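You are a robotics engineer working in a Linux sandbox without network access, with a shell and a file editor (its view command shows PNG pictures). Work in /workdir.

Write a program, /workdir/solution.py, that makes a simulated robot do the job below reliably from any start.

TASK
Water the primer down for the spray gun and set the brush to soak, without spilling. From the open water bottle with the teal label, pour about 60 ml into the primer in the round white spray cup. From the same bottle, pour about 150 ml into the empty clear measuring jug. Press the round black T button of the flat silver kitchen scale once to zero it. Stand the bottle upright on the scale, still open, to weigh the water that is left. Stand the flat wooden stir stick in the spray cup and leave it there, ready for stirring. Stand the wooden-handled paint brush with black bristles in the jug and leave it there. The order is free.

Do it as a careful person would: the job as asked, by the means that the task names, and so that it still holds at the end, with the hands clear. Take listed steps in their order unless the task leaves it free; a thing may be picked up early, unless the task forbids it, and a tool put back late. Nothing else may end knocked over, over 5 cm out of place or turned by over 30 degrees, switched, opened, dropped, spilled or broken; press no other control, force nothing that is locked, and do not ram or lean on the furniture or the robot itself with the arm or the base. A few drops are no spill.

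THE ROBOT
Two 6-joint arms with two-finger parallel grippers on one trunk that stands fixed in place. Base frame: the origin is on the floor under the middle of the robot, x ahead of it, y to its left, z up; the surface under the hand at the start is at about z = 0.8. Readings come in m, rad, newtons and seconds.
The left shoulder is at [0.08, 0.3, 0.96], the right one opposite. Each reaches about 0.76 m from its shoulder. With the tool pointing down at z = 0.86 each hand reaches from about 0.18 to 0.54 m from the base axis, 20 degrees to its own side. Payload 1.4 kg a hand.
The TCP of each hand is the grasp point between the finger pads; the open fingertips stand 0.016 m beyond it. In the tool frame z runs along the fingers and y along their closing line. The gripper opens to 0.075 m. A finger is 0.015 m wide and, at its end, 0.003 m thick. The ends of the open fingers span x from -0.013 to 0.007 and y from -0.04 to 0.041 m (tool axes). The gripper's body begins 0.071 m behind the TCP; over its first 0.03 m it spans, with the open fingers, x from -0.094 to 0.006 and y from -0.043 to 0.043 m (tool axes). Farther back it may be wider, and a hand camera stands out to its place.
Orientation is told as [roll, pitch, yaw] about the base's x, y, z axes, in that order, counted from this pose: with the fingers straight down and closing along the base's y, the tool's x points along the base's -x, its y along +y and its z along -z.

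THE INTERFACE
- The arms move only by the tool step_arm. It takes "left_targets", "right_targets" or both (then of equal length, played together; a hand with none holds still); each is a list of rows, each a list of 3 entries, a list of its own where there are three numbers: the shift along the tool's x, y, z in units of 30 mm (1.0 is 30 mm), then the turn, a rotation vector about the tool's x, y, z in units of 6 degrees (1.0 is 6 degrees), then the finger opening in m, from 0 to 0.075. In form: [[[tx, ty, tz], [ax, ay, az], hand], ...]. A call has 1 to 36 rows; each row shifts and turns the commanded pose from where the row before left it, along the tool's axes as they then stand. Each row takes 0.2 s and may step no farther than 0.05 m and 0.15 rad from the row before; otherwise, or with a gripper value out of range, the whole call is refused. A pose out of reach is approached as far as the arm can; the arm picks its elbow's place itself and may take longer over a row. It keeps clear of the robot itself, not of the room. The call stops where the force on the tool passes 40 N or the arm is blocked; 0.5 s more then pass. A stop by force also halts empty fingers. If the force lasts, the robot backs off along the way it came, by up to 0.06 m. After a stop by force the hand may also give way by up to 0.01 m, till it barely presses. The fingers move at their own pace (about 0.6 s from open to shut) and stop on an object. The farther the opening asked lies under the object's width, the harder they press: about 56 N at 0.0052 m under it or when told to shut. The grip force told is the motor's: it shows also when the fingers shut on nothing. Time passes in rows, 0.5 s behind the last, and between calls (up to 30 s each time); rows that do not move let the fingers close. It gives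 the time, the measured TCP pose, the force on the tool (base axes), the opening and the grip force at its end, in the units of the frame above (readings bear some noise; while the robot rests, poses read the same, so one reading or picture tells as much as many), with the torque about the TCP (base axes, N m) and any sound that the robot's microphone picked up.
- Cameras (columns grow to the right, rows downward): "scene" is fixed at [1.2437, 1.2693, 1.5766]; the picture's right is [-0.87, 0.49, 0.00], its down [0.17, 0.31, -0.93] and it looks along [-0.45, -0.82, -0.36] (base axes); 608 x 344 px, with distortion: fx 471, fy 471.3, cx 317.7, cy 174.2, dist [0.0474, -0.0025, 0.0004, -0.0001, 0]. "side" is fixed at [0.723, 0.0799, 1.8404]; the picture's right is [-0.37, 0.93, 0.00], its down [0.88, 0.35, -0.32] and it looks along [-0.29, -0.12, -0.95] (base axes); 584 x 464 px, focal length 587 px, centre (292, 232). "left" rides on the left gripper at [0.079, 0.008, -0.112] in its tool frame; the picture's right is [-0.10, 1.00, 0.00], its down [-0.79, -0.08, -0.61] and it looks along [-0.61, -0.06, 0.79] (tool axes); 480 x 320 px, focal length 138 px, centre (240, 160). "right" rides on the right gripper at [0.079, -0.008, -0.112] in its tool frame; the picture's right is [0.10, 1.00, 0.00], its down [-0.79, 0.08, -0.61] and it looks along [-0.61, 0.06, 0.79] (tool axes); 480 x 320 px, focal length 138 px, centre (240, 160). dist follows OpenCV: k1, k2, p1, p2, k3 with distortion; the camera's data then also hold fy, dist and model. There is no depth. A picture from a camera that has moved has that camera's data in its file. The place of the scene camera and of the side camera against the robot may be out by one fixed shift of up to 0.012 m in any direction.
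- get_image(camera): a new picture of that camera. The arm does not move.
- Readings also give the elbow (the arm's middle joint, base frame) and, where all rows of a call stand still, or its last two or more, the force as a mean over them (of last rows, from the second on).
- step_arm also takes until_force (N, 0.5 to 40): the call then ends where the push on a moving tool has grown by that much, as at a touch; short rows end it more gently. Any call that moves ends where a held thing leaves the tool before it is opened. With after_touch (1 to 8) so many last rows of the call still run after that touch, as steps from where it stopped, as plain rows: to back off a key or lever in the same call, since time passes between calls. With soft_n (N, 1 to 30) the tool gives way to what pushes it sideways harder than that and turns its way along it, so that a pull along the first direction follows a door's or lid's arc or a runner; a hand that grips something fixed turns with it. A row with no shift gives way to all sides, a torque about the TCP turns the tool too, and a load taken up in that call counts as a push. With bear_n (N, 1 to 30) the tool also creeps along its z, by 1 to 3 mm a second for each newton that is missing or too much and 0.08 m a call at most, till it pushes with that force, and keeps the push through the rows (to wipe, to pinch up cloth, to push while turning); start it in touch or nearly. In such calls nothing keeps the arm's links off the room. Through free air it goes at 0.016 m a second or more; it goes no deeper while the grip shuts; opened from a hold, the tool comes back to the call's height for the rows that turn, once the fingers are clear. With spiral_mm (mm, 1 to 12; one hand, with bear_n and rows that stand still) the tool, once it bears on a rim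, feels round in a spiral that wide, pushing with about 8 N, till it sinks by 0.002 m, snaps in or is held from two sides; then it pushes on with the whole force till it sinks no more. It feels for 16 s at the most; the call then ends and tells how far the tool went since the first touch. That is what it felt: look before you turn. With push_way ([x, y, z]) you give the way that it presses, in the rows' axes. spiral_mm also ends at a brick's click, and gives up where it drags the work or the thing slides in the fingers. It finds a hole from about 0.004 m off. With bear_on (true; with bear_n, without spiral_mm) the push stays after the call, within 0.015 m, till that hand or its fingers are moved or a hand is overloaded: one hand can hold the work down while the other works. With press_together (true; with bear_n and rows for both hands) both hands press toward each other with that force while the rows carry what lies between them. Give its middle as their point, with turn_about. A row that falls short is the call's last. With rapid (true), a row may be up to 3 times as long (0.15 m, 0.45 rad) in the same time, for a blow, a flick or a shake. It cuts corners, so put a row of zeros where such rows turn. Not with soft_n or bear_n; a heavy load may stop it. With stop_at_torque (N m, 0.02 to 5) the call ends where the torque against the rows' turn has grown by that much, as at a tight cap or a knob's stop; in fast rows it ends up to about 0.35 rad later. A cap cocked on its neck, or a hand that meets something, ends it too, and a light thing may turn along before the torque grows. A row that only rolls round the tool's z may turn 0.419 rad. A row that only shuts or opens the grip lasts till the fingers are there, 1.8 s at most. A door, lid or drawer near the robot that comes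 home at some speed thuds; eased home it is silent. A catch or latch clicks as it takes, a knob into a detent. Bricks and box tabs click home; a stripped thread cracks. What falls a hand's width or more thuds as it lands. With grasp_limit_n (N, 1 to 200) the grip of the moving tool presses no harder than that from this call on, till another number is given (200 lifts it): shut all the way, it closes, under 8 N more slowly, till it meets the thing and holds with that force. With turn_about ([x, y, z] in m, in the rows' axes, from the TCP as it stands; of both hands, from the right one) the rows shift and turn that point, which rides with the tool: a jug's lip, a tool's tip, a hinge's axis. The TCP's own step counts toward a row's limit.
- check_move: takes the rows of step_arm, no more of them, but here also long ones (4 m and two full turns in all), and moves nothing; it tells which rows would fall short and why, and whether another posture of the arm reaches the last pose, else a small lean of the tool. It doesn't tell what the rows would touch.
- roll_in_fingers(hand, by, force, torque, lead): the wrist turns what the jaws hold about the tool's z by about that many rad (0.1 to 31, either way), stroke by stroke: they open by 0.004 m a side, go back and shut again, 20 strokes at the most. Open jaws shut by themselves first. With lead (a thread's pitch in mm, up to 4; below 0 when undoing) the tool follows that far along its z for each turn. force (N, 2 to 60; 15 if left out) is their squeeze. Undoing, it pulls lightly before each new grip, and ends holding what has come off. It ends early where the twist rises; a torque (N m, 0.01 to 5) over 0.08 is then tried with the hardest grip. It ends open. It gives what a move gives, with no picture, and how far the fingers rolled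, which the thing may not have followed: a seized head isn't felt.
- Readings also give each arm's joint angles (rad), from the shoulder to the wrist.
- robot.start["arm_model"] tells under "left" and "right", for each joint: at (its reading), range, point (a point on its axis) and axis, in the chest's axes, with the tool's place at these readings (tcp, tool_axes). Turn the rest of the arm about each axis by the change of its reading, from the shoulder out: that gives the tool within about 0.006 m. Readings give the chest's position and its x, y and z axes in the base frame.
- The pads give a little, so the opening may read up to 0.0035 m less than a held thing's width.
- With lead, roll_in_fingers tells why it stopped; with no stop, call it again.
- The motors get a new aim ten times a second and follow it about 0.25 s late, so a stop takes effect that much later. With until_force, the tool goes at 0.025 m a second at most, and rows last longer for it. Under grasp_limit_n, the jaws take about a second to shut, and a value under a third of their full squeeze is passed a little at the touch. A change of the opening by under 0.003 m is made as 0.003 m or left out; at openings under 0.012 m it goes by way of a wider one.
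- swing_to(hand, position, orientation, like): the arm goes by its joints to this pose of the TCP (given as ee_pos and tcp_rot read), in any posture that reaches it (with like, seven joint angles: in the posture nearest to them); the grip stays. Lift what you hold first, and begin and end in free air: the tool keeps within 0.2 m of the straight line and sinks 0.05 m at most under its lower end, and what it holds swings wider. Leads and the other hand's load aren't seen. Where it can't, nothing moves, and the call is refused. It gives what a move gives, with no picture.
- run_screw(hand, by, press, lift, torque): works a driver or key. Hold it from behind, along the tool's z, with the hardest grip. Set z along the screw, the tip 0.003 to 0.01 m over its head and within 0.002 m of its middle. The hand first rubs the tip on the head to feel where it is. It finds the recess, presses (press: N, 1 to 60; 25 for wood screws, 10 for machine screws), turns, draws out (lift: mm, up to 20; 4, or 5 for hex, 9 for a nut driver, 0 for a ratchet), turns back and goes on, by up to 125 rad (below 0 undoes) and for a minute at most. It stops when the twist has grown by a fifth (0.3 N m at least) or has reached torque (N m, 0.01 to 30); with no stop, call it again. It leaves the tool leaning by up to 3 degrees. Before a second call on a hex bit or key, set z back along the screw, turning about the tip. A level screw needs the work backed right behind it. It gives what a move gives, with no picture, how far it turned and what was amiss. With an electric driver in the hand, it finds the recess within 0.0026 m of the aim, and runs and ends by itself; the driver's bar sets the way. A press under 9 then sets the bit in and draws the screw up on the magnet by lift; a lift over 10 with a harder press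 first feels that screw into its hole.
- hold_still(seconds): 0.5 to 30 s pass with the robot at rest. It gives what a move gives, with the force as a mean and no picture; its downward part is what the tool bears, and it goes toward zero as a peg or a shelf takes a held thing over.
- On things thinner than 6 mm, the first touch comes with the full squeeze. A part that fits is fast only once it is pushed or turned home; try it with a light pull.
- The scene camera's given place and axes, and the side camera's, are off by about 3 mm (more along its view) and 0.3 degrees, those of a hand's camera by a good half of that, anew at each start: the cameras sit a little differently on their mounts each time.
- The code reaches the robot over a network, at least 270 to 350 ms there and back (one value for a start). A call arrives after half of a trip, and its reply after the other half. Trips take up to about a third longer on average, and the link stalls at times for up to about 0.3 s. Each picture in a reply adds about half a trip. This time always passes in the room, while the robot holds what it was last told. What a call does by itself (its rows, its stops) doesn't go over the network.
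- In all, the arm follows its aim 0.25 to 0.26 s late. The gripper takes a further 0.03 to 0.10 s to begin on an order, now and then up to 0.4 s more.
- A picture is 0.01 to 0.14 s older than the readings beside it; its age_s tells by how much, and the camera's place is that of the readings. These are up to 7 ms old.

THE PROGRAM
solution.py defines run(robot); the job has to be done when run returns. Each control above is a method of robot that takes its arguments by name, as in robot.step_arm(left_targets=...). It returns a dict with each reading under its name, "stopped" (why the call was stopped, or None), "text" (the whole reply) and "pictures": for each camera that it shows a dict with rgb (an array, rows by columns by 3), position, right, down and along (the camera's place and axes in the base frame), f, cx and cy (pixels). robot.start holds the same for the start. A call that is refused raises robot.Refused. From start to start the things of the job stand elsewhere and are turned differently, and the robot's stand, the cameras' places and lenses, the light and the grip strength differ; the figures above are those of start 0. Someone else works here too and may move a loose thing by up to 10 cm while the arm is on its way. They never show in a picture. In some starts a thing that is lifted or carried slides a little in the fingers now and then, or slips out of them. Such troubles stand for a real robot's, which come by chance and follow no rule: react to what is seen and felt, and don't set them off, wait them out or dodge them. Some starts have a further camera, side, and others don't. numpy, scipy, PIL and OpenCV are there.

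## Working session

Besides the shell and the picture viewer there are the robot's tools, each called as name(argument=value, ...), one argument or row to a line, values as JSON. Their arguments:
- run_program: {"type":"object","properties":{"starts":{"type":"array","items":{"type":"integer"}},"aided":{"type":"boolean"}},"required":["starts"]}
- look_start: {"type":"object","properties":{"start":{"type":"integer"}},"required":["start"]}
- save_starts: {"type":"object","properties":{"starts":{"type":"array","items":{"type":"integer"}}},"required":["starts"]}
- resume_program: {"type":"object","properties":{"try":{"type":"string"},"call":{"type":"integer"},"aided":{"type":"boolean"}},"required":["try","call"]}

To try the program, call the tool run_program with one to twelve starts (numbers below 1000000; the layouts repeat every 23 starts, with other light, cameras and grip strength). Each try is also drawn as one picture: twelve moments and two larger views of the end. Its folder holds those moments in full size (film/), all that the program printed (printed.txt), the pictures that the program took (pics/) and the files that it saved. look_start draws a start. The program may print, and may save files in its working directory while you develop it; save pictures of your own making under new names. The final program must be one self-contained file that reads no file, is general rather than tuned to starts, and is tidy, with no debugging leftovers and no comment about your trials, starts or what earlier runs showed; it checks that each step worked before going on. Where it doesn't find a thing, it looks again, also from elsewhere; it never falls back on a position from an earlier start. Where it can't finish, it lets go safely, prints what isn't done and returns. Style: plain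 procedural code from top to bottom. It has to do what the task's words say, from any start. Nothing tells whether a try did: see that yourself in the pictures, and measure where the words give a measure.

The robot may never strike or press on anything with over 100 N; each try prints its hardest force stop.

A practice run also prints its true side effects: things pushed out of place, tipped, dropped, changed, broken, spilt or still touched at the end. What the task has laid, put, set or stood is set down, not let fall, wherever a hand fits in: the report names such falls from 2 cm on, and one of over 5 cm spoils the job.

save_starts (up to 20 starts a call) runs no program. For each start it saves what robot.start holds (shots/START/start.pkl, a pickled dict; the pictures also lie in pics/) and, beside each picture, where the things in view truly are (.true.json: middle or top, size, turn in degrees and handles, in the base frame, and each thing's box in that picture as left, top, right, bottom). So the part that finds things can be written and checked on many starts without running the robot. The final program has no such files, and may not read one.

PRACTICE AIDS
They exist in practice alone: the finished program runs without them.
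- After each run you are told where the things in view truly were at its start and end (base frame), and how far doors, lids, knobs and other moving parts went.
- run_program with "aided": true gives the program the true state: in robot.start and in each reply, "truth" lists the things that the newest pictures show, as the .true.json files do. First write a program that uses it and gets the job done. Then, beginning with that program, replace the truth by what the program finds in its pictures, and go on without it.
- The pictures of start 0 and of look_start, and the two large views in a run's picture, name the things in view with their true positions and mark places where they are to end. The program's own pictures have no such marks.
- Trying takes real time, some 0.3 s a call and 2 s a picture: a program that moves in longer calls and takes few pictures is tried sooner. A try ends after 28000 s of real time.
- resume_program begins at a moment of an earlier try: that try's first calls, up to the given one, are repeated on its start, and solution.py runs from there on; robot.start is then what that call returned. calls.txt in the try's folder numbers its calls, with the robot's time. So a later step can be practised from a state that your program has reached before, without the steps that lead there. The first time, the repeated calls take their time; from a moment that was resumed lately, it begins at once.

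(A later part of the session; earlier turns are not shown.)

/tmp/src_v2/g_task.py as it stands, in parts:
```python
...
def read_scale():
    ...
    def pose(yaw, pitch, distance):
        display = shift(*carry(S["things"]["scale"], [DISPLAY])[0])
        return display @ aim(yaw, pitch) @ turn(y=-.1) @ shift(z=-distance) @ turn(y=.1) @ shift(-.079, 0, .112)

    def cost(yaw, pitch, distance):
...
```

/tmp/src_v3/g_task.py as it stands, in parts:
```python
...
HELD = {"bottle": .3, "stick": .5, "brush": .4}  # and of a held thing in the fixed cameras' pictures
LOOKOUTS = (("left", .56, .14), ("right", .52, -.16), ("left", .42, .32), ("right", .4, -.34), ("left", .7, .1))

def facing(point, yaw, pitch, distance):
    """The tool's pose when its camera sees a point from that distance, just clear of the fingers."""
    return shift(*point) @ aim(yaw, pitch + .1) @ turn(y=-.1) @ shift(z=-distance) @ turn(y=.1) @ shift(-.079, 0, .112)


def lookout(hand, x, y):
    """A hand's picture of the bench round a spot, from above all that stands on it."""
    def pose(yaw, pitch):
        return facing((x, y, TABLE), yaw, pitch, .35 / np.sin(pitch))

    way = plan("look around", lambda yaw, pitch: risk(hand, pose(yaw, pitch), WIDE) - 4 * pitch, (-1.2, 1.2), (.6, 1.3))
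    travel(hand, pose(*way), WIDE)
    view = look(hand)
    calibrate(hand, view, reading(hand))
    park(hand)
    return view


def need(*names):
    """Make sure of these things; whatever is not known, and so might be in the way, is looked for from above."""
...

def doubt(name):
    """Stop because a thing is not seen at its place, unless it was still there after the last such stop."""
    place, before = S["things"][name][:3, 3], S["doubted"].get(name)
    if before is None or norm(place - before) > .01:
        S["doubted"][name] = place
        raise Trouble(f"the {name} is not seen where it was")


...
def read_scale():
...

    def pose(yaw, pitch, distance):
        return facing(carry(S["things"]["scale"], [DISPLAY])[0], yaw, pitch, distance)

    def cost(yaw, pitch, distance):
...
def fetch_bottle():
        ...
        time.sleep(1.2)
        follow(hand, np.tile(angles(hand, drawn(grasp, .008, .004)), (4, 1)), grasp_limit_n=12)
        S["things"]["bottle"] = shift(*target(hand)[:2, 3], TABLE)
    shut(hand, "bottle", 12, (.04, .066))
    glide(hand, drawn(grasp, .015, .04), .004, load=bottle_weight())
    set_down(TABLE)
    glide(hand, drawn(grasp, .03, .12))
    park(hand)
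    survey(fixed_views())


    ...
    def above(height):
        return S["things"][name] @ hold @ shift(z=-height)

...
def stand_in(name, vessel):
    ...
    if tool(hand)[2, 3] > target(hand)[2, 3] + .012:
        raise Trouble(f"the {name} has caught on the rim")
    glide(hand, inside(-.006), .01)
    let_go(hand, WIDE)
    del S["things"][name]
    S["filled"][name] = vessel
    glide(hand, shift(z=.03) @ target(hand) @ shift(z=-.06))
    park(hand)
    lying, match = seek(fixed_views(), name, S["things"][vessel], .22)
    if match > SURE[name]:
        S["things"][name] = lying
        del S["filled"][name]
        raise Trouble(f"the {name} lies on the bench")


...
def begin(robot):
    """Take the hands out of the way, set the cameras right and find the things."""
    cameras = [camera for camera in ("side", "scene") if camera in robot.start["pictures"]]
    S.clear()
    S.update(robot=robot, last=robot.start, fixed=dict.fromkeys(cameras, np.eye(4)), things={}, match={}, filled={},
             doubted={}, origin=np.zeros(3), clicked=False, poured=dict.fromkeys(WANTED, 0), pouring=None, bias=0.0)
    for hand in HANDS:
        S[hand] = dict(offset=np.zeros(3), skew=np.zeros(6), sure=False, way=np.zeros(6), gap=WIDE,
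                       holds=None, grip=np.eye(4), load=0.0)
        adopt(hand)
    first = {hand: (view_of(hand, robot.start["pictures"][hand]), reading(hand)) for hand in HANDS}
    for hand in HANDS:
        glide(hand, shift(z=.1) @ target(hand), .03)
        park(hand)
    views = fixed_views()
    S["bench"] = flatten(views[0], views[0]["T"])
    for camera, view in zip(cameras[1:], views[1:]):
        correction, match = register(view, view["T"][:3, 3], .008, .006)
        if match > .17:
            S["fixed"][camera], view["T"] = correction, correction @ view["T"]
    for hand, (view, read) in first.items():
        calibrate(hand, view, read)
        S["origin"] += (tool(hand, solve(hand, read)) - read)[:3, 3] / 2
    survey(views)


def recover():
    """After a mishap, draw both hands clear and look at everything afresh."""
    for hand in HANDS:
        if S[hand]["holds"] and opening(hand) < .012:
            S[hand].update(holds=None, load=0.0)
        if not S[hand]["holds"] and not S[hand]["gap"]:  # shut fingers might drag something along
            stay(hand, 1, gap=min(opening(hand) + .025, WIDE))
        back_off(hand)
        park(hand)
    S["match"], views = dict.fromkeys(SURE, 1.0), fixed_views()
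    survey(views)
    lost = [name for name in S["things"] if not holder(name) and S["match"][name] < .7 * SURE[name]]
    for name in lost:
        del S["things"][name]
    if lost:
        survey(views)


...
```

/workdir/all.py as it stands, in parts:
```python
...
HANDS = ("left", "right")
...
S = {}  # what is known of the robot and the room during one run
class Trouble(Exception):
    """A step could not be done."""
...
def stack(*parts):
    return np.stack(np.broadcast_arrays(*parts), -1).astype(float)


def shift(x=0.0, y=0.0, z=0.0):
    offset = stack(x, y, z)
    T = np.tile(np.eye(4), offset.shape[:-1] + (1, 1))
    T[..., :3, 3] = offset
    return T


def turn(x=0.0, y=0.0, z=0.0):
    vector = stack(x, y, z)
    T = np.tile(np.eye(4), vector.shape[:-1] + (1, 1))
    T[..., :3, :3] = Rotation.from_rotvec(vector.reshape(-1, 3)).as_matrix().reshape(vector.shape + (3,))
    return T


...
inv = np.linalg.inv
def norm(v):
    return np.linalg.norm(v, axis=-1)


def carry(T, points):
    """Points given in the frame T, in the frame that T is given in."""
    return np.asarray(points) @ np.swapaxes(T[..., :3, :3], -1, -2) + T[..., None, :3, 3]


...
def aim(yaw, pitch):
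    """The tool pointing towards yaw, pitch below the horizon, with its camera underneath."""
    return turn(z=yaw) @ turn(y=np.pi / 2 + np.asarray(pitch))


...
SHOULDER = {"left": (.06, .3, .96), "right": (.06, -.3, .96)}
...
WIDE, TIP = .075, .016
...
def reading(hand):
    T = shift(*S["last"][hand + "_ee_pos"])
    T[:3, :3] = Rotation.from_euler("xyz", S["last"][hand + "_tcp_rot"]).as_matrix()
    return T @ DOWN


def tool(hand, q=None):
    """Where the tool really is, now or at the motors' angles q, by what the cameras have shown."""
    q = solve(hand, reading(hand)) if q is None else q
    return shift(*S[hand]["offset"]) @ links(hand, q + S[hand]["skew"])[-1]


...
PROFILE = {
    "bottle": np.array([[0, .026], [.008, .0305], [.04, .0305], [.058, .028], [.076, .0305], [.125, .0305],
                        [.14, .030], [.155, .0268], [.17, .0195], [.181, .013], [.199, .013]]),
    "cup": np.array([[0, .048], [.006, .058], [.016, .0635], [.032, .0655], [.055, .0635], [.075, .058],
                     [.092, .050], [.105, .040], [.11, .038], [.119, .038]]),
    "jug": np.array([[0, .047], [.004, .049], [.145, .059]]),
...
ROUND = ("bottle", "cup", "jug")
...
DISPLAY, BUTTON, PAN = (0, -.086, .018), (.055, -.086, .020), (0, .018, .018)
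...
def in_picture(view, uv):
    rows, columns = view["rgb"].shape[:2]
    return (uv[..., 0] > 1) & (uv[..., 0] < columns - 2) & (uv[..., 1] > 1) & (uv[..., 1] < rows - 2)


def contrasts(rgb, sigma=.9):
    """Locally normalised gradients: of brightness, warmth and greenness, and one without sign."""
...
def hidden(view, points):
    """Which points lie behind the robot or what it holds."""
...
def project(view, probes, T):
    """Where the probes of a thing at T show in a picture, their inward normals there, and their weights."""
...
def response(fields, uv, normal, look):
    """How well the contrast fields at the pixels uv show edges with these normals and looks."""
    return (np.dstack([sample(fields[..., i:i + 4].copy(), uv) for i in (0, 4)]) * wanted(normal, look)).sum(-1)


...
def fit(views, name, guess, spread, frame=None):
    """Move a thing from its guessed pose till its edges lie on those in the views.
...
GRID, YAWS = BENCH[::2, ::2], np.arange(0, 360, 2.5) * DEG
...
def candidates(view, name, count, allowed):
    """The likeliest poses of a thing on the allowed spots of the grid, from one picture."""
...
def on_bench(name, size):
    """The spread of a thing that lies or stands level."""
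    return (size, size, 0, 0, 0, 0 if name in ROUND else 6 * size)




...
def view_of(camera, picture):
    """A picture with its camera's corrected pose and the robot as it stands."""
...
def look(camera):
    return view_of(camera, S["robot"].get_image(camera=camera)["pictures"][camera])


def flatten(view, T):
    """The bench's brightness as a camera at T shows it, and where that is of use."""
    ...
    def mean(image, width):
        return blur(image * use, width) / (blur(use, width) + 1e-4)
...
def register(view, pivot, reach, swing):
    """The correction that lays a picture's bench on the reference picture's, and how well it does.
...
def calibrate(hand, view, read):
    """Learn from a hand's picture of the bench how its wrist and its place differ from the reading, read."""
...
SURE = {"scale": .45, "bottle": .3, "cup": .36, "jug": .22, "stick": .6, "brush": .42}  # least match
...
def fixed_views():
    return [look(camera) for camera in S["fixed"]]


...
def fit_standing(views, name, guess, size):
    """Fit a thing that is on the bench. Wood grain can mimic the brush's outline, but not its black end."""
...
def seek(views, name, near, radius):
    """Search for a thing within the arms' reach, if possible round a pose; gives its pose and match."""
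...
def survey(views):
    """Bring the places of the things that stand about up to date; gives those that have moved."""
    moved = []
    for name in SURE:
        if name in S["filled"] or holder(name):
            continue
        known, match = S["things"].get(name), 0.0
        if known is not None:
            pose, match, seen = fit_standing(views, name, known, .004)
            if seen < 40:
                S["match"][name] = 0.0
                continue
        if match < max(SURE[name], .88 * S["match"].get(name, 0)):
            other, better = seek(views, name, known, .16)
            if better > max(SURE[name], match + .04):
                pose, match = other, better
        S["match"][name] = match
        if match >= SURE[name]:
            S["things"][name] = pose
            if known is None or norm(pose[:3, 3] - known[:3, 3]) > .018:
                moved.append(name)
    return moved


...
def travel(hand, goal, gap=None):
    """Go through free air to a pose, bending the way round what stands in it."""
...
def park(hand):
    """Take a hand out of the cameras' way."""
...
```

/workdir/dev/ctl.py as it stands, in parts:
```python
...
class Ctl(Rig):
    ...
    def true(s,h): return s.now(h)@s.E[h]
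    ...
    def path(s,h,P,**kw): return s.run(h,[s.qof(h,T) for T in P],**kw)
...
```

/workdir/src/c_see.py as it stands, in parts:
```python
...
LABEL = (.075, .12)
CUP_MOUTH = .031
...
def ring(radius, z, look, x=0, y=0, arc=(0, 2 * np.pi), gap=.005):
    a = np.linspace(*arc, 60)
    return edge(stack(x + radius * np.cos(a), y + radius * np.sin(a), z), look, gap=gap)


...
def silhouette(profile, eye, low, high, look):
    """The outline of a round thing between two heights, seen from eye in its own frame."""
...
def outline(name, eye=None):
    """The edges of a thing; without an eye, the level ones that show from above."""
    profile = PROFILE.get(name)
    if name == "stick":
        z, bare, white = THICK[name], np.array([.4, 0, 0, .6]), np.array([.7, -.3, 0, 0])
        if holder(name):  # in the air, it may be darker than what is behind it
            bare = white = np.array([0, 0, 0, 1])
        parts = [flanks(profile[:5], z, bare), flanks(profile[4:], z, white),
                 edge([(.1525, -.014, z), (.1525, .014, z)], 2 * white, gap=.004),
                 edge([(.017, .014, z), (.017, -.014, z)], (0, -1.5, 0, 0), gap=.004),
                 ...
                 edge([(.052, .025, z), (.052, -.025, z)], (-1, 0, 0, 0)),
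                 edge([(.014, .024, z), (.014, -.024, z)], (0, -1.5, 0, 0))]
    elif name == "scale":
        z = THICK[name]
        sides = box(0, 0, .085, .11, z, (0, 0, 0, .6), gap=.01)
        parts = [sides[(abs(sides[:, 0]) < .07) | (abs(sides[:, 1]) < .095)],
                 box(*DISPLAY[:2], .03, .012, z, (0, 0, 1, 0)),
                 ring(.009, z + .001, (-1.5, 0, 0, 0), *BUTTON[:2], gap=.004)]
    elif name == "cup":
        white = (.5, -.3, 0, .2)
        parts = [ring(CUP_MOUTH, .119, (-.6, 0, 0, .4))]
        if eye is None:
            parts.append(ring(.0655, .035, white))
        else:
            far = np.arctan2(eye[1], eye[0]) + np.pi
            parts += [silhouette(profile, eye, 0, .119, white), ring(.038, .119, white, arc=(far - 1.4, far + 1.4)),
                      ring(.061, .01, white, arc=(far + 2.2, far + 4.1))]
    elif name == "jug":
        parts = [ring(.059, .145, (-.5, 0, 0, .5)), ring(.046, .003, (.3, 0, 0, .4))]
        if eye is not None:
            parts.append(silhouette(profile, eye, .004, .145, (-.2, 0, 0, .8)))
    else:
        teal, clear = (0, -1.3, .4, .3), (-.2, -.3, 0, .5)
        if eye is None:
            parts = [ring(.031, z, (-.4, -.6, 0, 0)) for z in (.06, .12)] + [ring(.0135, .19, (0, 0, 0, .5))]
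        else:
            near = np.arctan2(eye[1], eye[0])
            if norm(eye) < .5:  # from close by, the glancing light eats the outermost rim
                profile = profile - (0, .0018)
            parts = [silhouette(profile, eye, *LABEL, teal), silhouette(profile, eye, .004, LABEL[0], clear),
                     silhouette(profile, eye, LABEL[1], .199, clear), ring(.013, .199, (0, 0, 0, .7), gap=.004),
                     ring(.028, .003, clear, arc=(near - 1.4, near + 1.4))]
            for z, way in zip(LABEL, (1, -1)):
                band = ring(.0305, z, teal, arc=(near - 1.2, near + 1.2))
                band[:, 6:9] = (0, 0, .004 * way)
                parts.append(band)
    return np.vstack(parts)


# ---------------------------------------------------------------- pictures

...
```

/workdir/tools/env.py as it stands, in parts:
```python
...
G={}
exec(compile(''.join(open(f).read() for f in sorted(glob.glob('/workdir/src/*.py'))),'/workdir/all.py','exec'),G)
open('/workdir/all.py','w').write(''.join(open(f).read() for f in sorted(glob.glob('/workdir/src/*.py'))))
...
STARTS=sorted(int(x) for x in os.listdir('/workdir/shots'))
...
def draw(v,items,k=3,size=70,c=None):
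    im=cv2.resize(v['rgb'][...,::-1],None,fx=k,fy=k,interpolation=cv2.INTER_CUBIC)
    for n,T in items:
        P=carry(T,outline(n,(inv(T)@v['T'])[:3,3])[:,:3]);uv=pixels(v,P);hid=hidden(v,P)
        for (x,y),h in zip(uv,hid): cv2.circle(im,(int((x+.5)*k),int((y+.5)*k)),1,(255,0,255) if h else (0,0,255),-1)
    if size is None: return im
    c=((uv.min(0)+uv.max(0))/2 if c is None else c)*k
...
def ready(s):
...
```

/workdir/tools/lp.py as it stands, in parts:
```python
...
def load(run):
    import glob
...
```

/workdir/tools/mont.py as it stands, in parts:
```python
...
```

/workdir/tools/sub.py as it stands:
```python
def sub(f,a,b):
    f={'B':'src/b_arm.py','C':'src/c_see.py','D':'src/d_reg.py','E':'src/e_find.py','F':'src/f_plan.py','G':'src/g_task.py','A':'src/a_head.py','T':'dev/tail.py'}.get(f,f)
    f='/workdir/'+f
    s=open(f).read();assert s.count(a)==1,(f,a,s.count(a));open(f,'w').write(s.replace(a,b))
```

```bash
cd /workdir && cat > /tmp/e2.py <<'E'
import sys
sys.path.insert(0,'tools'); from sub import sub
s=open('src/g_task.py').read()
a=s.index('LOOKOUTS = ');b=s.index('def doubt(')
s=s[:a]+'''# The left arm's joint angles when its camera looks down on the bench from its own side, and from the middle.
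LOOKOUTS = np.array([[.36, .2, 1.24, 1.14, -.84, -1.81], [-1.25, .22, 1.22, 1.18, .84, 1.85]])


def lookout(hand, posture):
    """A hand's picture of the bench, from above all that stands on it."""
    travel(hand, tool(hand, posture * (1 if hand == "left" else (-1, 1, 1, 1, -1, -1))), WIDE)
    view = look(hand)
    calibrate(hand, view, reading(hand))
    park(hand)
    return view


def look_around(posture):
    return [lookout(hand, posture) for hand in HANDS if not S[hand]["holds"]] + fixed_views()


def overview():
    """Pictures of the whole bench; the hands' cameras stand in for a missing side camera."""
    return fixed_views() if "side" in S["fixed"] else look_around(LOOKOUTS[0])


def need(*names):
    """Make sure of these things; whatever is not known, and so might be in the way, is looked for from above."""
    for posture in LOOKOUTS:
        if len(S["things"]) + len(S["filled"]) < len(SURE):
            survey(look_around(posture))
    for name in names:
        if name not in S["things"]:
            raise Trouble(f"the {name} is nowhere to be seen")


'''+s[b:]
open('src/g_task.py','w').write(s)
sub('G','''        return facing(carry(S["things"]["scale"], [DISPLAY])[0], yaw, pitch, distance)
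''','''        display = shift(*carry(S["things"]["scale"], [DISPLAY])[0])
        return display @ aim(yaw, pitch + .1) @ turn(y=-.1) @ shift(z=-distance) @ turn(y=.1) @ shift(-.079, 0, .112)
''')
sub('G','''    def pose(yaw, pitch, distance):
        display''','''    def pose(yaw, pitch, distance):  # the camera sees the display from that distance, just clear of the fingers
        display''')
sub('G','''    park(hand)
    survey(fixed_views())


def take_bottle''','''    park(hand)
    survey(overview())


def take_bottle''')
sub('G','seek(fixed_views(), name, S["things"][vessel], .22)','seek(overview(), name, S["things"][vessel], .22)')
sub('G','dict.fromkeys(SURE, 1.0), fixed_views()','dict.fromkeys(SURE, 1.0), overview()')
sub('G','''    survey(fixed_views())
    need("scale", "bottle")''','''    survey(overview())
    need("scale", "bottle")''')
sub('G','''    for camera, view in zip(cameras[1:], views[1:]):
        correction, match = register(view, view["T"][:3, 3], .008, .006)
        if match > .17:
            S["fixed"][camera], view["T"] = correction, correction @ view["T"]
''','''    if "side" not in cameras:
        top = lookout("left", LOOKOUTS[1])
        S["bench"] = flatten(top, top["T"])
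    correction, match = register(views[-1], views[-1]["T"][:3, 3], .008, .006)
    if match > .17:
        S["fixed"]["scene"] = correction
''')
sub('G','''[:3, 3] / 2
    survey(views)''','''[:3, 3] / 2
    survey(overview())''')
sub('E','''    """Bring the places of the things that stand about up to date; gives those that have moved."""
''','''    """Bring the places of the things that stand about up to date; gives those that have moved.

    One view alone is too weak to place a thing: it only tells how well the thing matches where it was.
    """
''')
sub('E','''            if seen < 40:
                S["match"][name] = 0.0
                continue
''','''            if seen < 40 or len(views) < 2:
                S["match"][name] = match if seen >= 40 else 0.0
                continue
''')
E
python /tmp/e2.py && cat > tools/v5.py <<'E'
from env import *
import re
out=[]
for f in sorted(glob.glob('/workdir/runs/0[34]*_start*'))[int(sys.argv[1])::2]:
    if not os.path.exists(f+'/log.pkl') or int(f.split('/')[-1][:3])<int(sys.argv[2]): continue
    L=pickle.load(open(f+'/log.pkl','rb'))
    J=[j for j,r in enumerate(L) if r['tag']=='get_image'][:2]
    if [list(L[j]['pictures'])[0] for j in J]!=['side','scene'] or J[0]>12 or len(L[J[1]+1]['S'].get('things',{}))<6: continue
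    S.clear();S.update(L[J[1]+1]['S']);S['last']=L[J[0]]['read'];true=dict(S['things'])
    V=[view_of(c,L[j]['pictures'][c]) for j,c in zip(J,('side','scene'))];S['things']={};o=f.split('/')[-1]
    for n in ROUND:
        t=time.time();p,q=seek(V,n,None,0);e=norm((p-true[n])[:2,3])*1e3
        al=(np.min([norm(GRID-SHOULDER[h]) for h in HANDS],0)<.84)&(norm(GRID-true[n][:3,3])>.03)
        ph=max((fit_standing(V,n,g,.005) for g in candidates(V[0],n,3,al)),key=lambda r:r[1]*(r[2]>30)*(norm((r[0]-true[n])[:2,3])>.02))
        o+=f' | {n[:3]} {q:.2f} {e:.0f}{"!!!" if e>6 else ""} ph {ph[1]*(norm((ph[0]-true[n])[:2,3])>.02):.2f}'
    print(o,flush=True)
E
ls -d runs/0[34]* | cut -c6-8 | uniq -c | tr '\n' ' '; (timeout 560 python tools/v5.py 0 38 > /tmp/o0 2>&1 & timeout 560 python tools/v5.py 1 38 > /tmp/o1 2>&1; wait); cat /tmp/o0 /tmp/o1
```

```text
      4 030       3 031       2 032       3 033       4 034       3 035       3 036      12 037       5 038       6 039      12 040       6 041      10 043 038_start4613 | bot 0.69 0 ph 0.20 | cup 0.44 0 ph 0.23 | jug 0.45 1 ph 0.35
038_start4659 | bot 0.56 0 ph 0.14 | cup 0.58 0 ph 0.28 | jug 0.35 0 ph 0.22
038_start4705 | bot 0.51 0 ph 0.16 | cup 0.62 0 ph 0.30 | jug 0.33 0 ph 0.18
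039_start4636 | bot 0.64 0 ph 0.20 | cup 0.54 0 ph 0.26 | jug 0.29 493!!! ph 0.29
039_start4682 | bot 0.57 0 ph 0.18 | cup 0.59 0 ph 0.39 | jug 0.38 0 ph 0.16
039_start4728 | bot 0.62 0 ph 0.16 | cup 0.59 0 ph 0.24 | jug 0.39 0 ph 0.39
040_start4606 | bot 0.50 0 ph 0.16 | cup 0.51 0 ph 0.14 | jug 0.40 0 ph 0.24
040_start4608 | bot 0.58 0 ph 0.14 | cup 0.58 0 ph 0.16 | jug 0.38 0 ph 0.24
040_start4610 | bot 0.59 0 ph 0.15 | cup 0.64 0 ph 0.27 | jug 0.39 0 ph 0.20
040_start4617 | bot 0.59 0 ph 0.16 | cup 0.55 0 ph 0.30 | jug 0.34 0 ph 0.22
040_start4620 | bot 0.56 1 ph 0.33 | cup 0.46 0 ph 0.22 | jug 0.37 1 ph 0.20
040_start4622 | bot 0.53 0 ph 0.18 | cup 0.54 0 ph 0.19 | jug 0.36 3 ph 0.23
043_start4613 | bot 0.68 0 ph 0.19 | cup 0.45 0 ph 0.24 | jug 0.45 1 ph 0.35
043_start4623 | bot 0.59 0 ph 0.17 | cup 0.57 0 ph 0.19 | jug 0.41 1 ph 0.27
043_start4628 | bot 0.53 0 ph 0.15 | cup 0.46 0 ph 0.15 | jug 0.36 0 ph 0.19
043_start4639 | bot 0.52 0 ph 0.20 | cup 0.46 0 ph 0.18 | jug 0.26 281!!! ph 0.26
043_start4650 | bot 0.59 0 ph 0.11 | cup 0.56 0 ph 0.25 | jug 0.39 5 ph 0.24
038_start4636 | bot 0.64 0 ph 0.20 | cup 0.53 0 ph 0.26 | jug 0.29 493!!! ph 0.29
038_start4682 | bot 0.58 0 ph 0.18 | cup 0.59 0 ph 0.40 | jug 0.38 0 ph 0.16
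039_start4613 | bot 0.67 0 ph 0.20 | cup 0.46 0 ph 0.23 | jug 0.45 1 ph 0.35
039_start4659 | bot 0.56 0 ph 0.14 | cup 0.56 0 ph 0.27 | jug 0.33 1 ph 0.22
039_start4705 | bot 0.51 0 ph 0.17 | cup 0.63 0 ph 0.30 | jug 0.33 0 ph 0.18
040_start4601 | bot 0.59 0 ph 0.15 | cup 0.45 0 ph 0.20 | jug 0.47 0 ph 0.20
040_start4607 | bot 0.62 0 ph 0.19 | cup 0.54 0 ph 0.21 | jug 0.48 1 ph 0.34
040_start4609 | bot 0.60 0 ph 0.13 | cup 0.54 0 ph 0.27 | jug 0.42 1 ph 0.21
040_start4615 | bot 0.55 0 ph 0.15 | cup 0.57 0 ph 0.36 | jug 0.48 58!!! ph 0.48
040_start4619 | bot 0.63 0 ph 0.19 | cup 0.59 0 ph 0.24 | jug 0.38 4 ph 0.25
040_start4621 | bot 0.58 1 ph 0.16 | cup 0.58 0 ph 0.28 | jug 0.36 0 ph 0.22
043_start4607 | bot 0.62 0 ph 0.20 | cup 0.54 0 ph 0.21 | jug 0.48 1 ph 0.34
043_start4618 | bot 0.65 0 ph 0.15 | cup 0.72 0 ph 0.19 | jug 0.42 0 ph 0.24
043_start4626 | bot 0.46 0 ph 0.21 | cup 0.47 0 ph 0.25 | jug 0.30 1 ph 0.19
043_start4632 | bot 0.59 0 ph 0.12 | cup 0.43 0 ph 0.25 | jug 0.40 1 ph 0.36
043_start4645 | bot 0.55 0 ph 0.18 | cup 0.53 0 ph 0.24 | jug 0.37 2 ph 0.36
```

```bash
cd /workdir && cat > tools/v6.py <<'E'
from env import *
def first(f):
    L=pickle.load(open(f+'/log.pkl','rb'))
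    J=[j for j,r in enumerate(L) if r['tag']=='get_image'][:2]
    if [list(L[j]['pictures'])[0] for j in J]!=['side','scene'] or J[0]>12 or len(L[J[1]+1]['S'].get('things',{}))<6: return None,None
    S.clear();S.update(L[J[1]+1]['S']);S['last']=L[J[0]]['read'];true=dict(S['things'])
    return [view_of(c,L[j]['pictures'][c]) for j,c in zip(J,('side','scene'))],true
if __name__=='__main__':
  ims=[]
  for f in '039_start4636 043_start4639 040_start4615 039_start4728 043_start4613 043_start4607 043_start4632 043_start4645 043_start4623'.split():
    V,true=first('/workdir/runs/'+f);n='jug';S['things']={}
    al=(np.min([norm(GRID-SHOULDER[h]) for h in HANDS],0)<.84)&(norm(GRID-true[n][:3,3])>.03)
    ph=max((fit_standing(V,n,g,.005) for g in candidates(V[0],n,3,al)),key=lambda r:r[1]*(r[2]>30)*(norm((r[0]-true[n])[:2,3])>.02))
    print(f,ph[0][:2,3],true[n][:2,3],true['cup'][:2,3],round(ph[1],2),[round(fit([v],n,ph[0],on_bench(n,.0005))[1],2) for v in V],[round(fit([v],n,true[n],on_bench(n,.0005))[1],2) for v in V])
    for v in V: ims.append(draw(v,[(n,ph[0])],k=2,size=60))
  cv2.imwrite('v/a.png',np.vstack([np.hstack(ims[i:i+6]) for i in range(0,18,6)]))
E
python tools/v6.py
```

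```text
039_start4636 [0.576 0.363] [ 0.617 -0.128] [0.513 0.048] 0.29 [np.float64(0.44), np.float64(0.09)] [np.float64(0.39), np.float64(0.27)]
043_start4639 [0.678 0.047] [ 0.564 -0.21 ] [0.563 0.069] 0.26 [np.float64(0.41), np.float64(0.08)] [np.float64(0.37), np.float64(0.23)]
040_start4615 [ 0.523 -0.02 ] [ 0.539 -0.076] [0.573 0.086] 0.48 [np.float64(0.5), np.float64(0.11)] [np.float64(0.5), np.float64(0.17)]
039_start4728 [0.641 0.629] [ 0.611 -0.122] [0.506 0.053] 0.39 [np.float64(0.39), 0.0] [np.float64(0.48), np.float64(0.29)]
043_start4613 [0.479 0.565] [ 0.61  -0.122] [0.505 0.051] 0.35 [np.float64(0.35), 0.0] [np.float64(0.62), np.float64(0.22)]
043_start4607 [ 0.397 -0.308] [ 0.485 -0.113] [0.474 0.048] 0.34 [np.float64(0.35), np.float64(0.02)] [np.float64(0.51), np.float64(-0.2)]
043_start4632 [0.651 0.297] [ 0.522 -0.105] [0.551 0.071] 0.36 [np.float64(0.57), np.float64(0.06)] [np.float64(0.54), np.float64(0.24)]
043_start4645 [ 0.619 -0.024] [ 0.61  -0.197] [ 0.603 -0.029] 0.36 [np.float64(0.46), np.float64(0.15)] [np.float64(0.44), np.float64(0.22)]
043_start4623 [0.496 0.316] [ 0.58  -0.172] [0.53 0.01] 0.27 [np.float64(0.52), np.float64(0.01)] [np.float64(0.51), np.float64(0.28)]
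```

View /workdir/v/a.png

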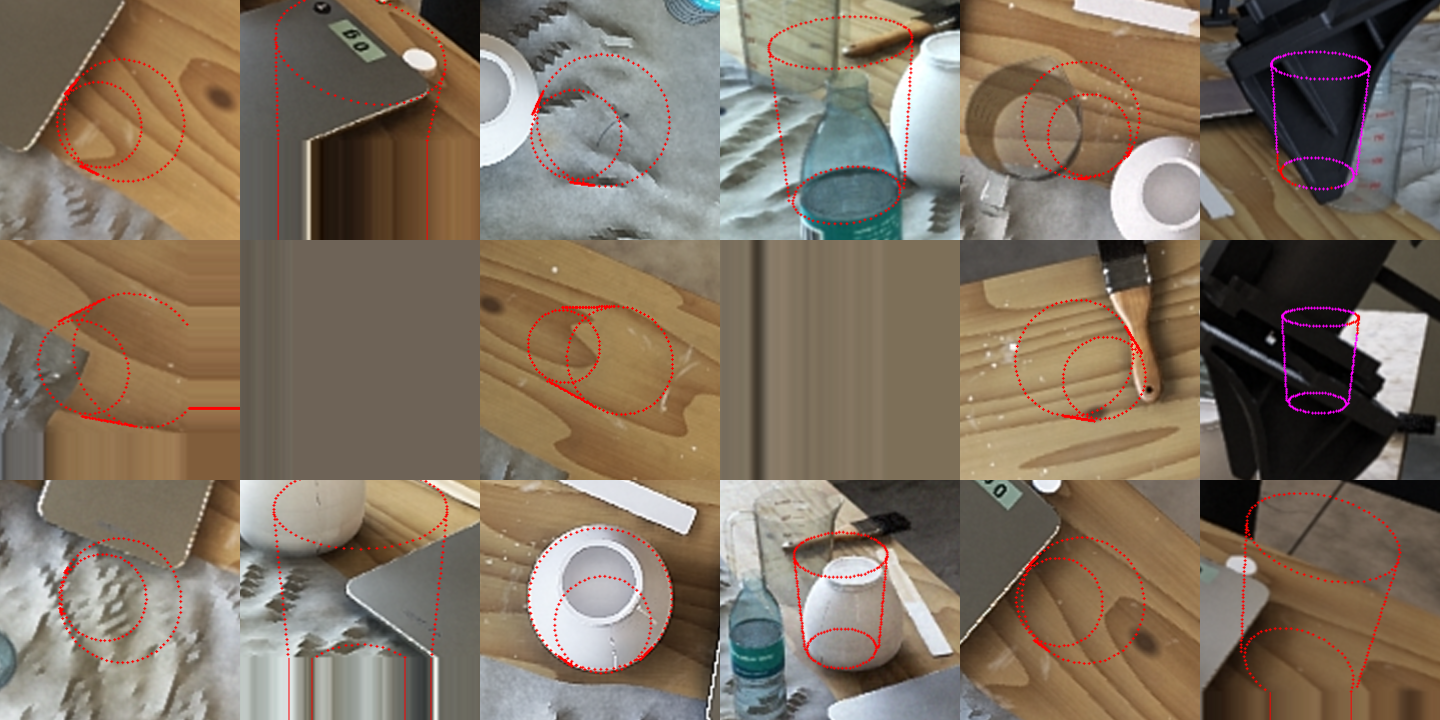

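```bash
cd /workdir && cat > /tmp/e3.py <<'E'
import sys
sys.path.insert(0,'tools'); from sub import sub
sub('C','''    z, radius, slope, cosine = (v[abs(cosine) < .98] for v in (z, radius, slope, cosine))
    probes = []
    for side in (-1, 1):
        a = np.arctan2(eye[1], eye[0]) + side * np.arccos(cosine)
''','''    probes = []
    for side in (-1, 1):
        a = np.arctan2(eye[1], eye[0]) + side * np.arccos(np.clip(cosine, -1, 1))
''')
sub('C','''        size = .004 / np.sqrt(1 - cosine ** 2) / norm(way)
        probes.append(np.c_[place, way * size[:, None], inward * .004, np.tile(look, (len(z), 1))])
''','''        way *= ((np.gradient(place, axis=0) * way).sum(1) / norm(way) ** 2)[:, None]
        probes.append(np.c_[place, way, inward * .004, np.tile(look, (len(z), 1))][abs(cosine) < .98])
''')
sub('C','''np.minimum(length / 4, 1) * in_picture(view, uv)''','''np.minimum(length / 4, 1)''')
sub('C','''weight *= ~hidden(view, place)''','''weight *= in_picture(view, uv) & ~hidden(view, place)''')
sub('C','''(response(fields, uv, normal, probes[:, 9:]) * (weight > 0)).mean(1)''','''(response(fields, uv, normal, probes[:, 9:]) * weight).sum(1) / (weight.sum(1) + 1)''')
E
python /tmp/e3.py; (timeout 560 python tools/v5.py 0 39 > /tmp/o0 2>&1 & timeout 560 python tools/v5.py 1 39 > /tmp/o1 2>&1; wait); cat /tmp/o0 /tmp/o1
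```

```text
039_start4636 | bot 0.60 0 ph 0.18 | cup 0.53 0 ph 0.26 | jug 0.33 0 ph 0.17
039_start4682 | bot 0.55 0 ph 0.11 | cup 0.60 0 ph 0.40 | jug 0.33 1 ph 0.17
039_start4728 | bot 0.59 0 ph 0.12 | cup 0.59 0 ph 0.25 | jug 0.35 1 ph 0.17
040_start4606 | bot 0.46 3 ph 0.14 | cup 0.48 0 ph 0.14 | jug 0.33 0 ph 0.13
040_start4608 | bot 0.58 0 ph 0.14 | cup 0.58 0 ph 0.15 | jug 0.40 2 ph 0.14
040_start4610 | bot 0.57 1 ph 0.14 | cup 0.64 0 ph 0.28 | jug 0.36 1 ph 0.15
040_start4617 | bot 0.55 0 ph 0.14 | cup 0.55 0 ph 0.29 | jug 0.30 1 ph 0.15
040_start4620 | bot 0.57 0 ph 0.27 | cup 0.46 0 ph 0.23 | jug 0.31 1 ph 0.16
040_start4622 | bot 0.47 0 ph 0.15 | cup 0.51 0 ph 0.18 | jug 0.30 3 ph 0.16
043_start4613 | bot 0.68 0 ph 0.17 | cup 0.45 0 ph 0.24 | jug 0.36 0 ph 0.10
043_start4623 | bot 0.57 0 ph 0.14 | cup 0.58 0 ph 0.19 | jug 0.36 1 ph 0.15
043_start4628 | bot 0.54 0 ph 0.17 | cup 0.46 0 ph 0.16 | jug 0.31 0 ph 0.10
043_start4639 | bot 0.51 0 ph 0.15 | cup 0.46 0 ph 0.19 | jug 0.37 2 ph 0.22
043_start4650 | bot 0.57 1 ph 0.11 | cup 0.57 0 ph 0.25 | jug 0.39 1 ph 0.16
039_start4613 | bot 0.67 0 ph 0.18 | cup 0.45 0 ph 0.23 | jug 0.37 0 ph 0.10
039_start4659 | bot 0.54 1 ph 0.12 | cup 0.55 0 ph 0.28 | jug 0.30 1 ph 0.13
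039_start4705 | bot 0.53 0 ph 0.14 | cup 0.64 0 ph 0.29 | jug 0.27 1 ph 0.13
040_start4601 | bot 0.56 0 ph 0.13 | cup 0.44 0 ph 0.21 | jug 0.38 1 ph 0.13
040_start4607 | bot 0.60 0 ph 0.11 | cup 0.53 0 ph 0.21 | jug 0.48 1 ph 0.25
040_start4609 | bot 0.57 0 ph 0.12 | cup 0.54 0 ph 0.28 | jug 0.41 0 ph 0.14
040_start4615 | bot 0.52 0 ph 0.14 | cup 0.56 0 ph 0.37 | jug 0.51 3 ph 0.23
040_start4619 | bot 0.61 0 ph 0.16 | cup 0.59 0 ph 0.25 | jug 0.40 1 ph 0.15
040_start4621 | bot 0.56 1 ph 0.13 | cup 0.58 0 ph 0.29 | jug 0.32 1 ph 0.18
043_start4607 | bot 0.59 0 ph 0.15 | cup 0.54 0 ph 0.21 | jug 0.48 1 ph 0.25
043_start4618 | bot 0.65 0 ph 0.13 | cup 0.71 1 ph 0.19 | jug 0.38 1 ph 0.15
043_start4626 | bot 0.47 0 ph 0.17 | cup 0.47 0 ph 0.25 | jug 0.29 2 ph 0.16
043_start4632 | bot 0.59 1 ph 0.11 | cup 0.43 0 ph 0.26 | jug 0.33 1 ph 0.20
043_start4645 | bot 0.46 0 ph 0.14 | cup 0.52 0 ph 0.24 | jug 0.31 3 ph 0.15
```

```bash
cd /workdir && cat > /tmp/e4.py <<'E'
import sys
sys.path.insert(0,'tools'); from sub import sub
s=open('src/c_see.py').read()
a=s.index('    elif name == "cup":');b=s.index('    return np.vstack(parts)\n\n\n# ---')
s=s[:a]+'''    elif name == "cup":
        white, far = (.5, -.3, 0, .2), np.arctan2(eye[1], eye[0]) + np.pi
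        parts = [ring(CUP_MOUTH, .119, (-.6, 0, 0, .4)), silhouette(profile, eye, 0, .119, white),
                 ring(.038, .119, white, arc=(far - 1.4, far + 1.4)),
                 ring(.061, .01, white, arc=(far + 2.2, far + 4.1))]
    elif name == "jug":
        parts = [ring(.059, .145, (-.5, 0, 0, .5)), ring(.046, .003, (.3, 0, 0, .4)),
                 silhouette(profile, eye, .004, .145, (-.2, 0, 0, .8))]
    else:
        teal, clear, near = (0, -1.3, .4, .3), (-.2, -.3, 0, .5), np.arctan2(eye[1], eye[0])
        if norm(eye) < .5:  # from close by, the glancing light eats the outermost rim
            profile = profile - (0, .0018)
        parts = [silhouette(profile, eye, *LABEL, teal), silhouette(profile, eye, .004, LABEL[0], clear),
                 silhouette(profile, eye, LABEL[1], .199, clear), ring(.013, .199, (0, 0, 0, .7), gap=.004),
                 ring(.028, .003, clear, arc=(near - 1.4, near + 1.4))]
        for z, way in zip(LABEL, (1, -1)):
            band = ring(.0305, z, teal, arc=(near - 1.2, near + 1.2))
            band[:, 6:9] = (0, 0, .004 * way)
            parts.append(band)
'''+s[b:]
s=s.replace('"""The edges of a thing; without an eye, the level ones that show from above."""','"""The edges of a thing; those of a round one as they show from eye, in its own frame."""')
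open('src/c_see.py','w').write(s)
E
python /tmp/e4.py; cat > tools/v7.py <<'E'
from env import *
R={}
for s in [s for s in STARTS if os.path.exists(f'/workdir/v/cal_{s}.pkl')][int(sys.argv[1])::2]:
    V,true=ready(s);V=[V['side'],V['scene']];S['things']={}
    for n in ROUND:
        p,q=seek(V,n,None,0);e=norm((p-true[n])[:2,3])*1e3 if p is not None else 999;R.setdefault(n,[]).append((q,e))
        if e>(22 if n=='jug' else 8) or q<SURE[n]+.05: print(s,n,round(q,2),round(e),np.round(fit_standing(V,n,true[n],.006)[1:],2),flush=True)
for n in R: print(n,len(R[n]),np.percentile(np.array(R[n]),[0,5,50,95,100],axis=0).T.round(2).tolist())
E
(python tools/v7.py 0 > /tmp/o0 2>&1 & python tools/v7.py 1 > /tmp/o1 2>&1; wait); cat /tmp/o0 /tmp/o1
```

```text
2 jug 0.18 649 [  0.24 154.31]
4 jug 0.25 2 [  0.25 182.15]
6 jug 0.26 4 [  0.26 156.67]
20 jug 0.26 4 [  0.26 179.8 ]
32 jug 0.22 3 [  0.22 146.98]
48 jug 0.23 260 [  0.3  172.83]
505 cup 0.34 1 [  0.34 126.04]
5011 jug 0.27 1 [ 0.27 91.93]
bottle 40 [[0.41, 0.43, 0.54, 0.6, 0.61], [0.52, 0.8, 2.74, 5.57, 6.09]]
cup 40 [[0.34, 0.45, 0.53, 0.62, 0.64], [0.06, 0.22, 0.67, 1.3, 2.14]]
jug 40 [[0.18, 0.23, 0.33, 0.43, 0.47], [0.98, 1.09, 3.29, 18.07, 648.7]]
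25 jug 0.25 350 [  0.25 145.08]
27 jug 0.26 3 [  0.26 152.19]
808 jug 0.26 4 [  0.26 170.88]
12012 cup 0.36 1 [  0.36 113.32]
bottle 40 [[0.43, 0.44, 0.55, 0.61, 0.64], [0.55, 1.52, 3.25, 5.83, 6.58]]
cup 40 [[0.36, 0.45, 0.55, 0.65, 0.69], [0.07, 0.09, 0.67, 1.61, 2.79]]
jug 40 [[0.25, 0.26, 0.32, 0.43, 0.49], [0.61, 1.31, 3.39, 5.31, 350.01]]
```

```bash
cd /workdir && sed -i "s#glob.glob('/workdir/src/\*.py')#glob.glob(os.environ.get('SRC','/workdir/src')+'/*.py')#g" tools/env.py && (SRC=/tmp/src_v3 python tools/v7.py 0 > /tmp/o0 2>&1 & SRC=/tmp/src_v3 python tools/v7.py 1 > /tmp/o1 2>&1; wait); cat /tmp/o0 /tmp/o1
cat > tools/v8.py <<'E'
from env import *
ims=[]
for s in (2,25,48,32,4,808):
    V,true=ready(s);V=[V['side'],V['scene']];S['things']={};n='jug'
    p,q=seek(V,n,None,0);t=fit_standing(V,n,true[n],.006)[0]
    print(s,[round(fit([v],n,t,on_bench(n,.0005))[1],2) for v in V],[round(fit([v],n,t,on_bench(n,.004))[1],2) for v in V],[(c[:2,3]-t[:2,3]).round(3).tolist() for c in candidates(V[0],n,3,np.min([norm(GRID-SHOULDER[h]) for h in HANDS],0)<.84)])
    ims.append(np.vstack([draw(V[0],[(n,t)],k=2,size=60),draw(V[1],[(n,t)],k=2,size=60),draw(V[0],[(n,p)],k=2,size=60)]))
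cv2.imwrite('v/a.png',np.hstack(ims))
E
python tools/v8.py
```

```text
2 jug 0.25 4 [  0.25 184.72]
32 jug 0.26 2 [  0.26 173.62]
505 cup 0.35 1 [  0.35 123.62]
bottle 40 [[0.45, 0.47, 0.58, 0.62, 0.64], [0.68, 0.98, 2.74, 4.88, 6.0]]
cup 40 [[0.35, 0.45, 0.53, 0.63, 0.64], [0.06, 0.19, 0.65, 1.24, 2.29]]
jug 40 [[0.25, 0.28, 0.37, 0.44, 0.46], [0.66, 1.56, 3.12, 4.83, 4.87]]
25 jug 0.25 351 [  0.29 167.71]
12012 cup 0.38 1 [  0.38 110.64]
bottle 40 [[0.42, 0.49, 0.57, 0.65, 0.68], [1.41, 1.52, 3.13, 5.24, 6.02]]
cup 40 [[0.38, 0.46, 0.54, 0.65, 0.69], [0.08, 0.14, 0.7, 1.4, 2.84]]
jug 40 [[0.25, 0.3, 0.36, 0.44, 0.48], [0.95, 1.51, 2.97, 5.22, 350.54]]
2 [np.float64(0.26), np.float64(0.23)] [np.float64(0.27), np.float64(0.24)] [[-0.293, 0.203], [-0.261, 0.211], [-0.097, 0.459]]
25 [np.float64(0.29), np.float64(0.23)] [np.float64(0.3), np.float64(0.24)] [[-0.253, 0.235], [-0.001, 0.467], [-0.253, 0.255]]
48 [np.float64(0.26), np.float64(0.33)] [np.float64(0.26), np.float64(0.33)] [[0.179, 0.346], [-0.105, 0.238], [-0.257, 0.238]]
32 [np.float64(0.26), np.float64(0.17)] [np.float64(0.29), np.float64(0.19)] [[0.006, 0.003], [-0.07, -0.225], [0.21, 0.319]]
4 [np.float64(0.35), np.float64(0.16)] [np.float64(0.36), np.float64(0.34)] [[0.003, -0.001], [-0.241, 0.227], [-0.357, -0.165]]
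808 [np.float64(0.31), np.float64(0.2)] [np.float64(0.31), np.float64(0.2)] [[-0.0, -0.0], [-0.116, -0.2], [-0.256, 0.228]]
```

View /workdir/v/a.png

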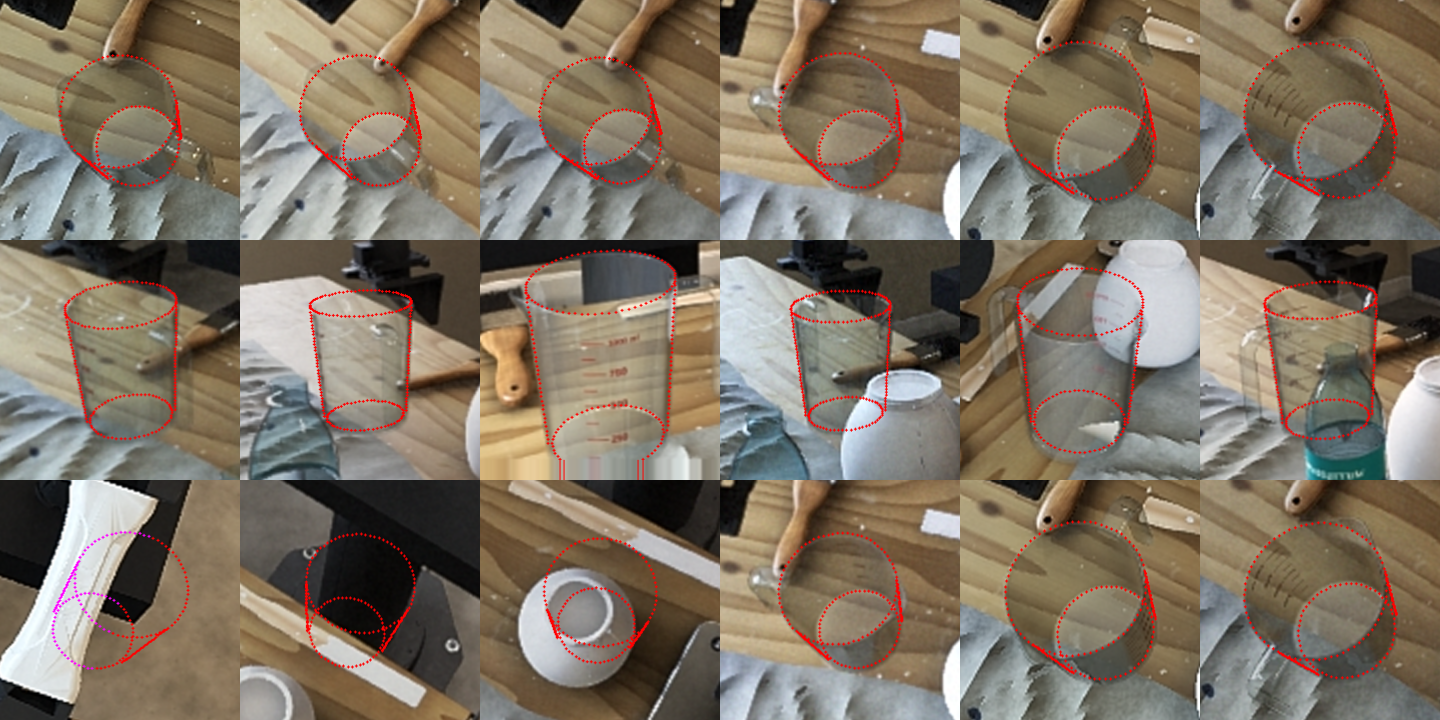

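```bash
cd /workdir && cat > tools/w1.py <<'E'
from env import *
prof=PROFILE['jug']
def parts(eye):
    near=np.arctan2(eye[1],eye[0]);r=np.hypot(*eye[:2]);o=[]
    c=np.clip((.054+.069*(eye[2]-.07))/r,-1,1);a=max(np.arccos(c),.05)
    L=(0,0,0,0)
    for rad,z in((.059,.145),(.046,.003)):
        o+=[ring(rad,z,L,arc=(near-a,near+a)),ring(rad,z,L,arc=(near+a,near+2*np.pi-a))]
    return o+[silhouette(prof,eye,.004,.145,L)]
def feats(v,T,offs=(0,)):
    if 'contrasts' not in v: v['contrasts']=contrasts(v['rgb'])
    F=[];W=[]
    for p in parts((inv(T)@v['T'])[:3,3]):
        if not len(p): F.append(np.zeros((len(offs),4)));W.append(0);continue
        uv,nm,w=project(v,p,T);w=w*(in_picture(v,uv)&~hidden(v,carry(T,p[:,:3])))
        ac=uv[:,None]+np.array(offs)[:,None]*nm[:,None]
        F.append(np.stack([(response(v['contrasts'],ac,nm[:,None],np.tile(e,(len(p),1))[:,None])*w[:,None]).sum(0) for e in np.eye(4)],-1));W.append(w.sum())
    return np.array(F),np.array(W)
if __name__=='__main__':
    offs=np.arange(-3,3.1,1);A={}
    for s in [s for s in STARTS if os.path.exists(f'/workdir/v/cal_{s}.pkl')][:60]:
        V,true=ready(s);T=fit_standing([V['side'],V['scene']],'jug',true['jug'],.005)[0]
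        for c in('side','scene'): A.setdefault(c,[]).append(feats(V[c],T,offs))
    for c in A:
        F=sum(a[0] for a in A[c]);W=sum(a[1] for a in A[c]);print(c,(W/60).round())
        for i,n in enumerate(('top near','top far','base near','base far','sil')):
            print(f' {n:9}',' | '.join(' '.join(f'{100*x:3.0f}' for x in F[i,:,k]/W[i]) for k in range(4)))
E
python tools/w1.py
```

```text
side [17. 31. 11. 22.  8.]
 top near  -16  -3  20  41  44  29  13 | -13 -18 -16  -6  10  21  22 |  -8 -13 -19 -18  -5  10  15 |  21  37  52  56  43  23   7
 top far     0 -13 -39 -56 -55 -39 -21 | -20 -29 -21   3  29  43  38 | -13 -20 -10  12  30  36  30 |   5  16  37  58  55  37  23
 base near -58 -72 -61 -33  -9   4  10 |   1   2  -6 -15 -18 -16 -13 |  14  21  12  -1  -6  -5  -5 |  35  49  43  29  16   9   8
 base far   14  49  68  51  15  -7  -9 | -24 -51 -64 -51 -23  -5  -2 | -12 -36 -52 -43 -21  -7  -4 |  32  61  77  56  22   8   4
 sil       -21 -50 -68 -51  -9  20  24 |  -9  -9  -4  -2  -5  -1   4 | -13  -9   2   3  -2  -0   6 |  10  33  54  49  34  30  25
scene [17. 17. 12. 14. 31.]
 top near   13  12  -2 -14 -14  -5   2 | -10  -1  11  18  16   6  -3 | -21 -24 -17  -7  -2  -1  -3 |  15  24  34  35  23  10   5
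 top far     8  20  39  46  33  10   1 | -10 -15 -19 -15  -9  -6  -3 |   0   4  10  16  21  21  17 |  12  19  35  48  42  23   9
 base near -46 -39 -11  22  31  19   7 |  -8 -20 -32 -37 -29 -14  -3 |  12   8  -2 -12 -13  -7  -3 |  42  41  32  28  24  11   5
 base far   -7  10  27  19 -13 -31 -23 | -27 -40 -45 -31  -3  12   7 | -14 -24 -30 -23  -6   4   3 |  10  18  29  27  29  32  17
 sil        -6 -23 -35 -28   4  42  53 | -15 -24 -32 -43 -51 -48 -35 | -19 -23 -19 -15 -14 -11  -4 |  -7  15  45  54  45  49  48
```

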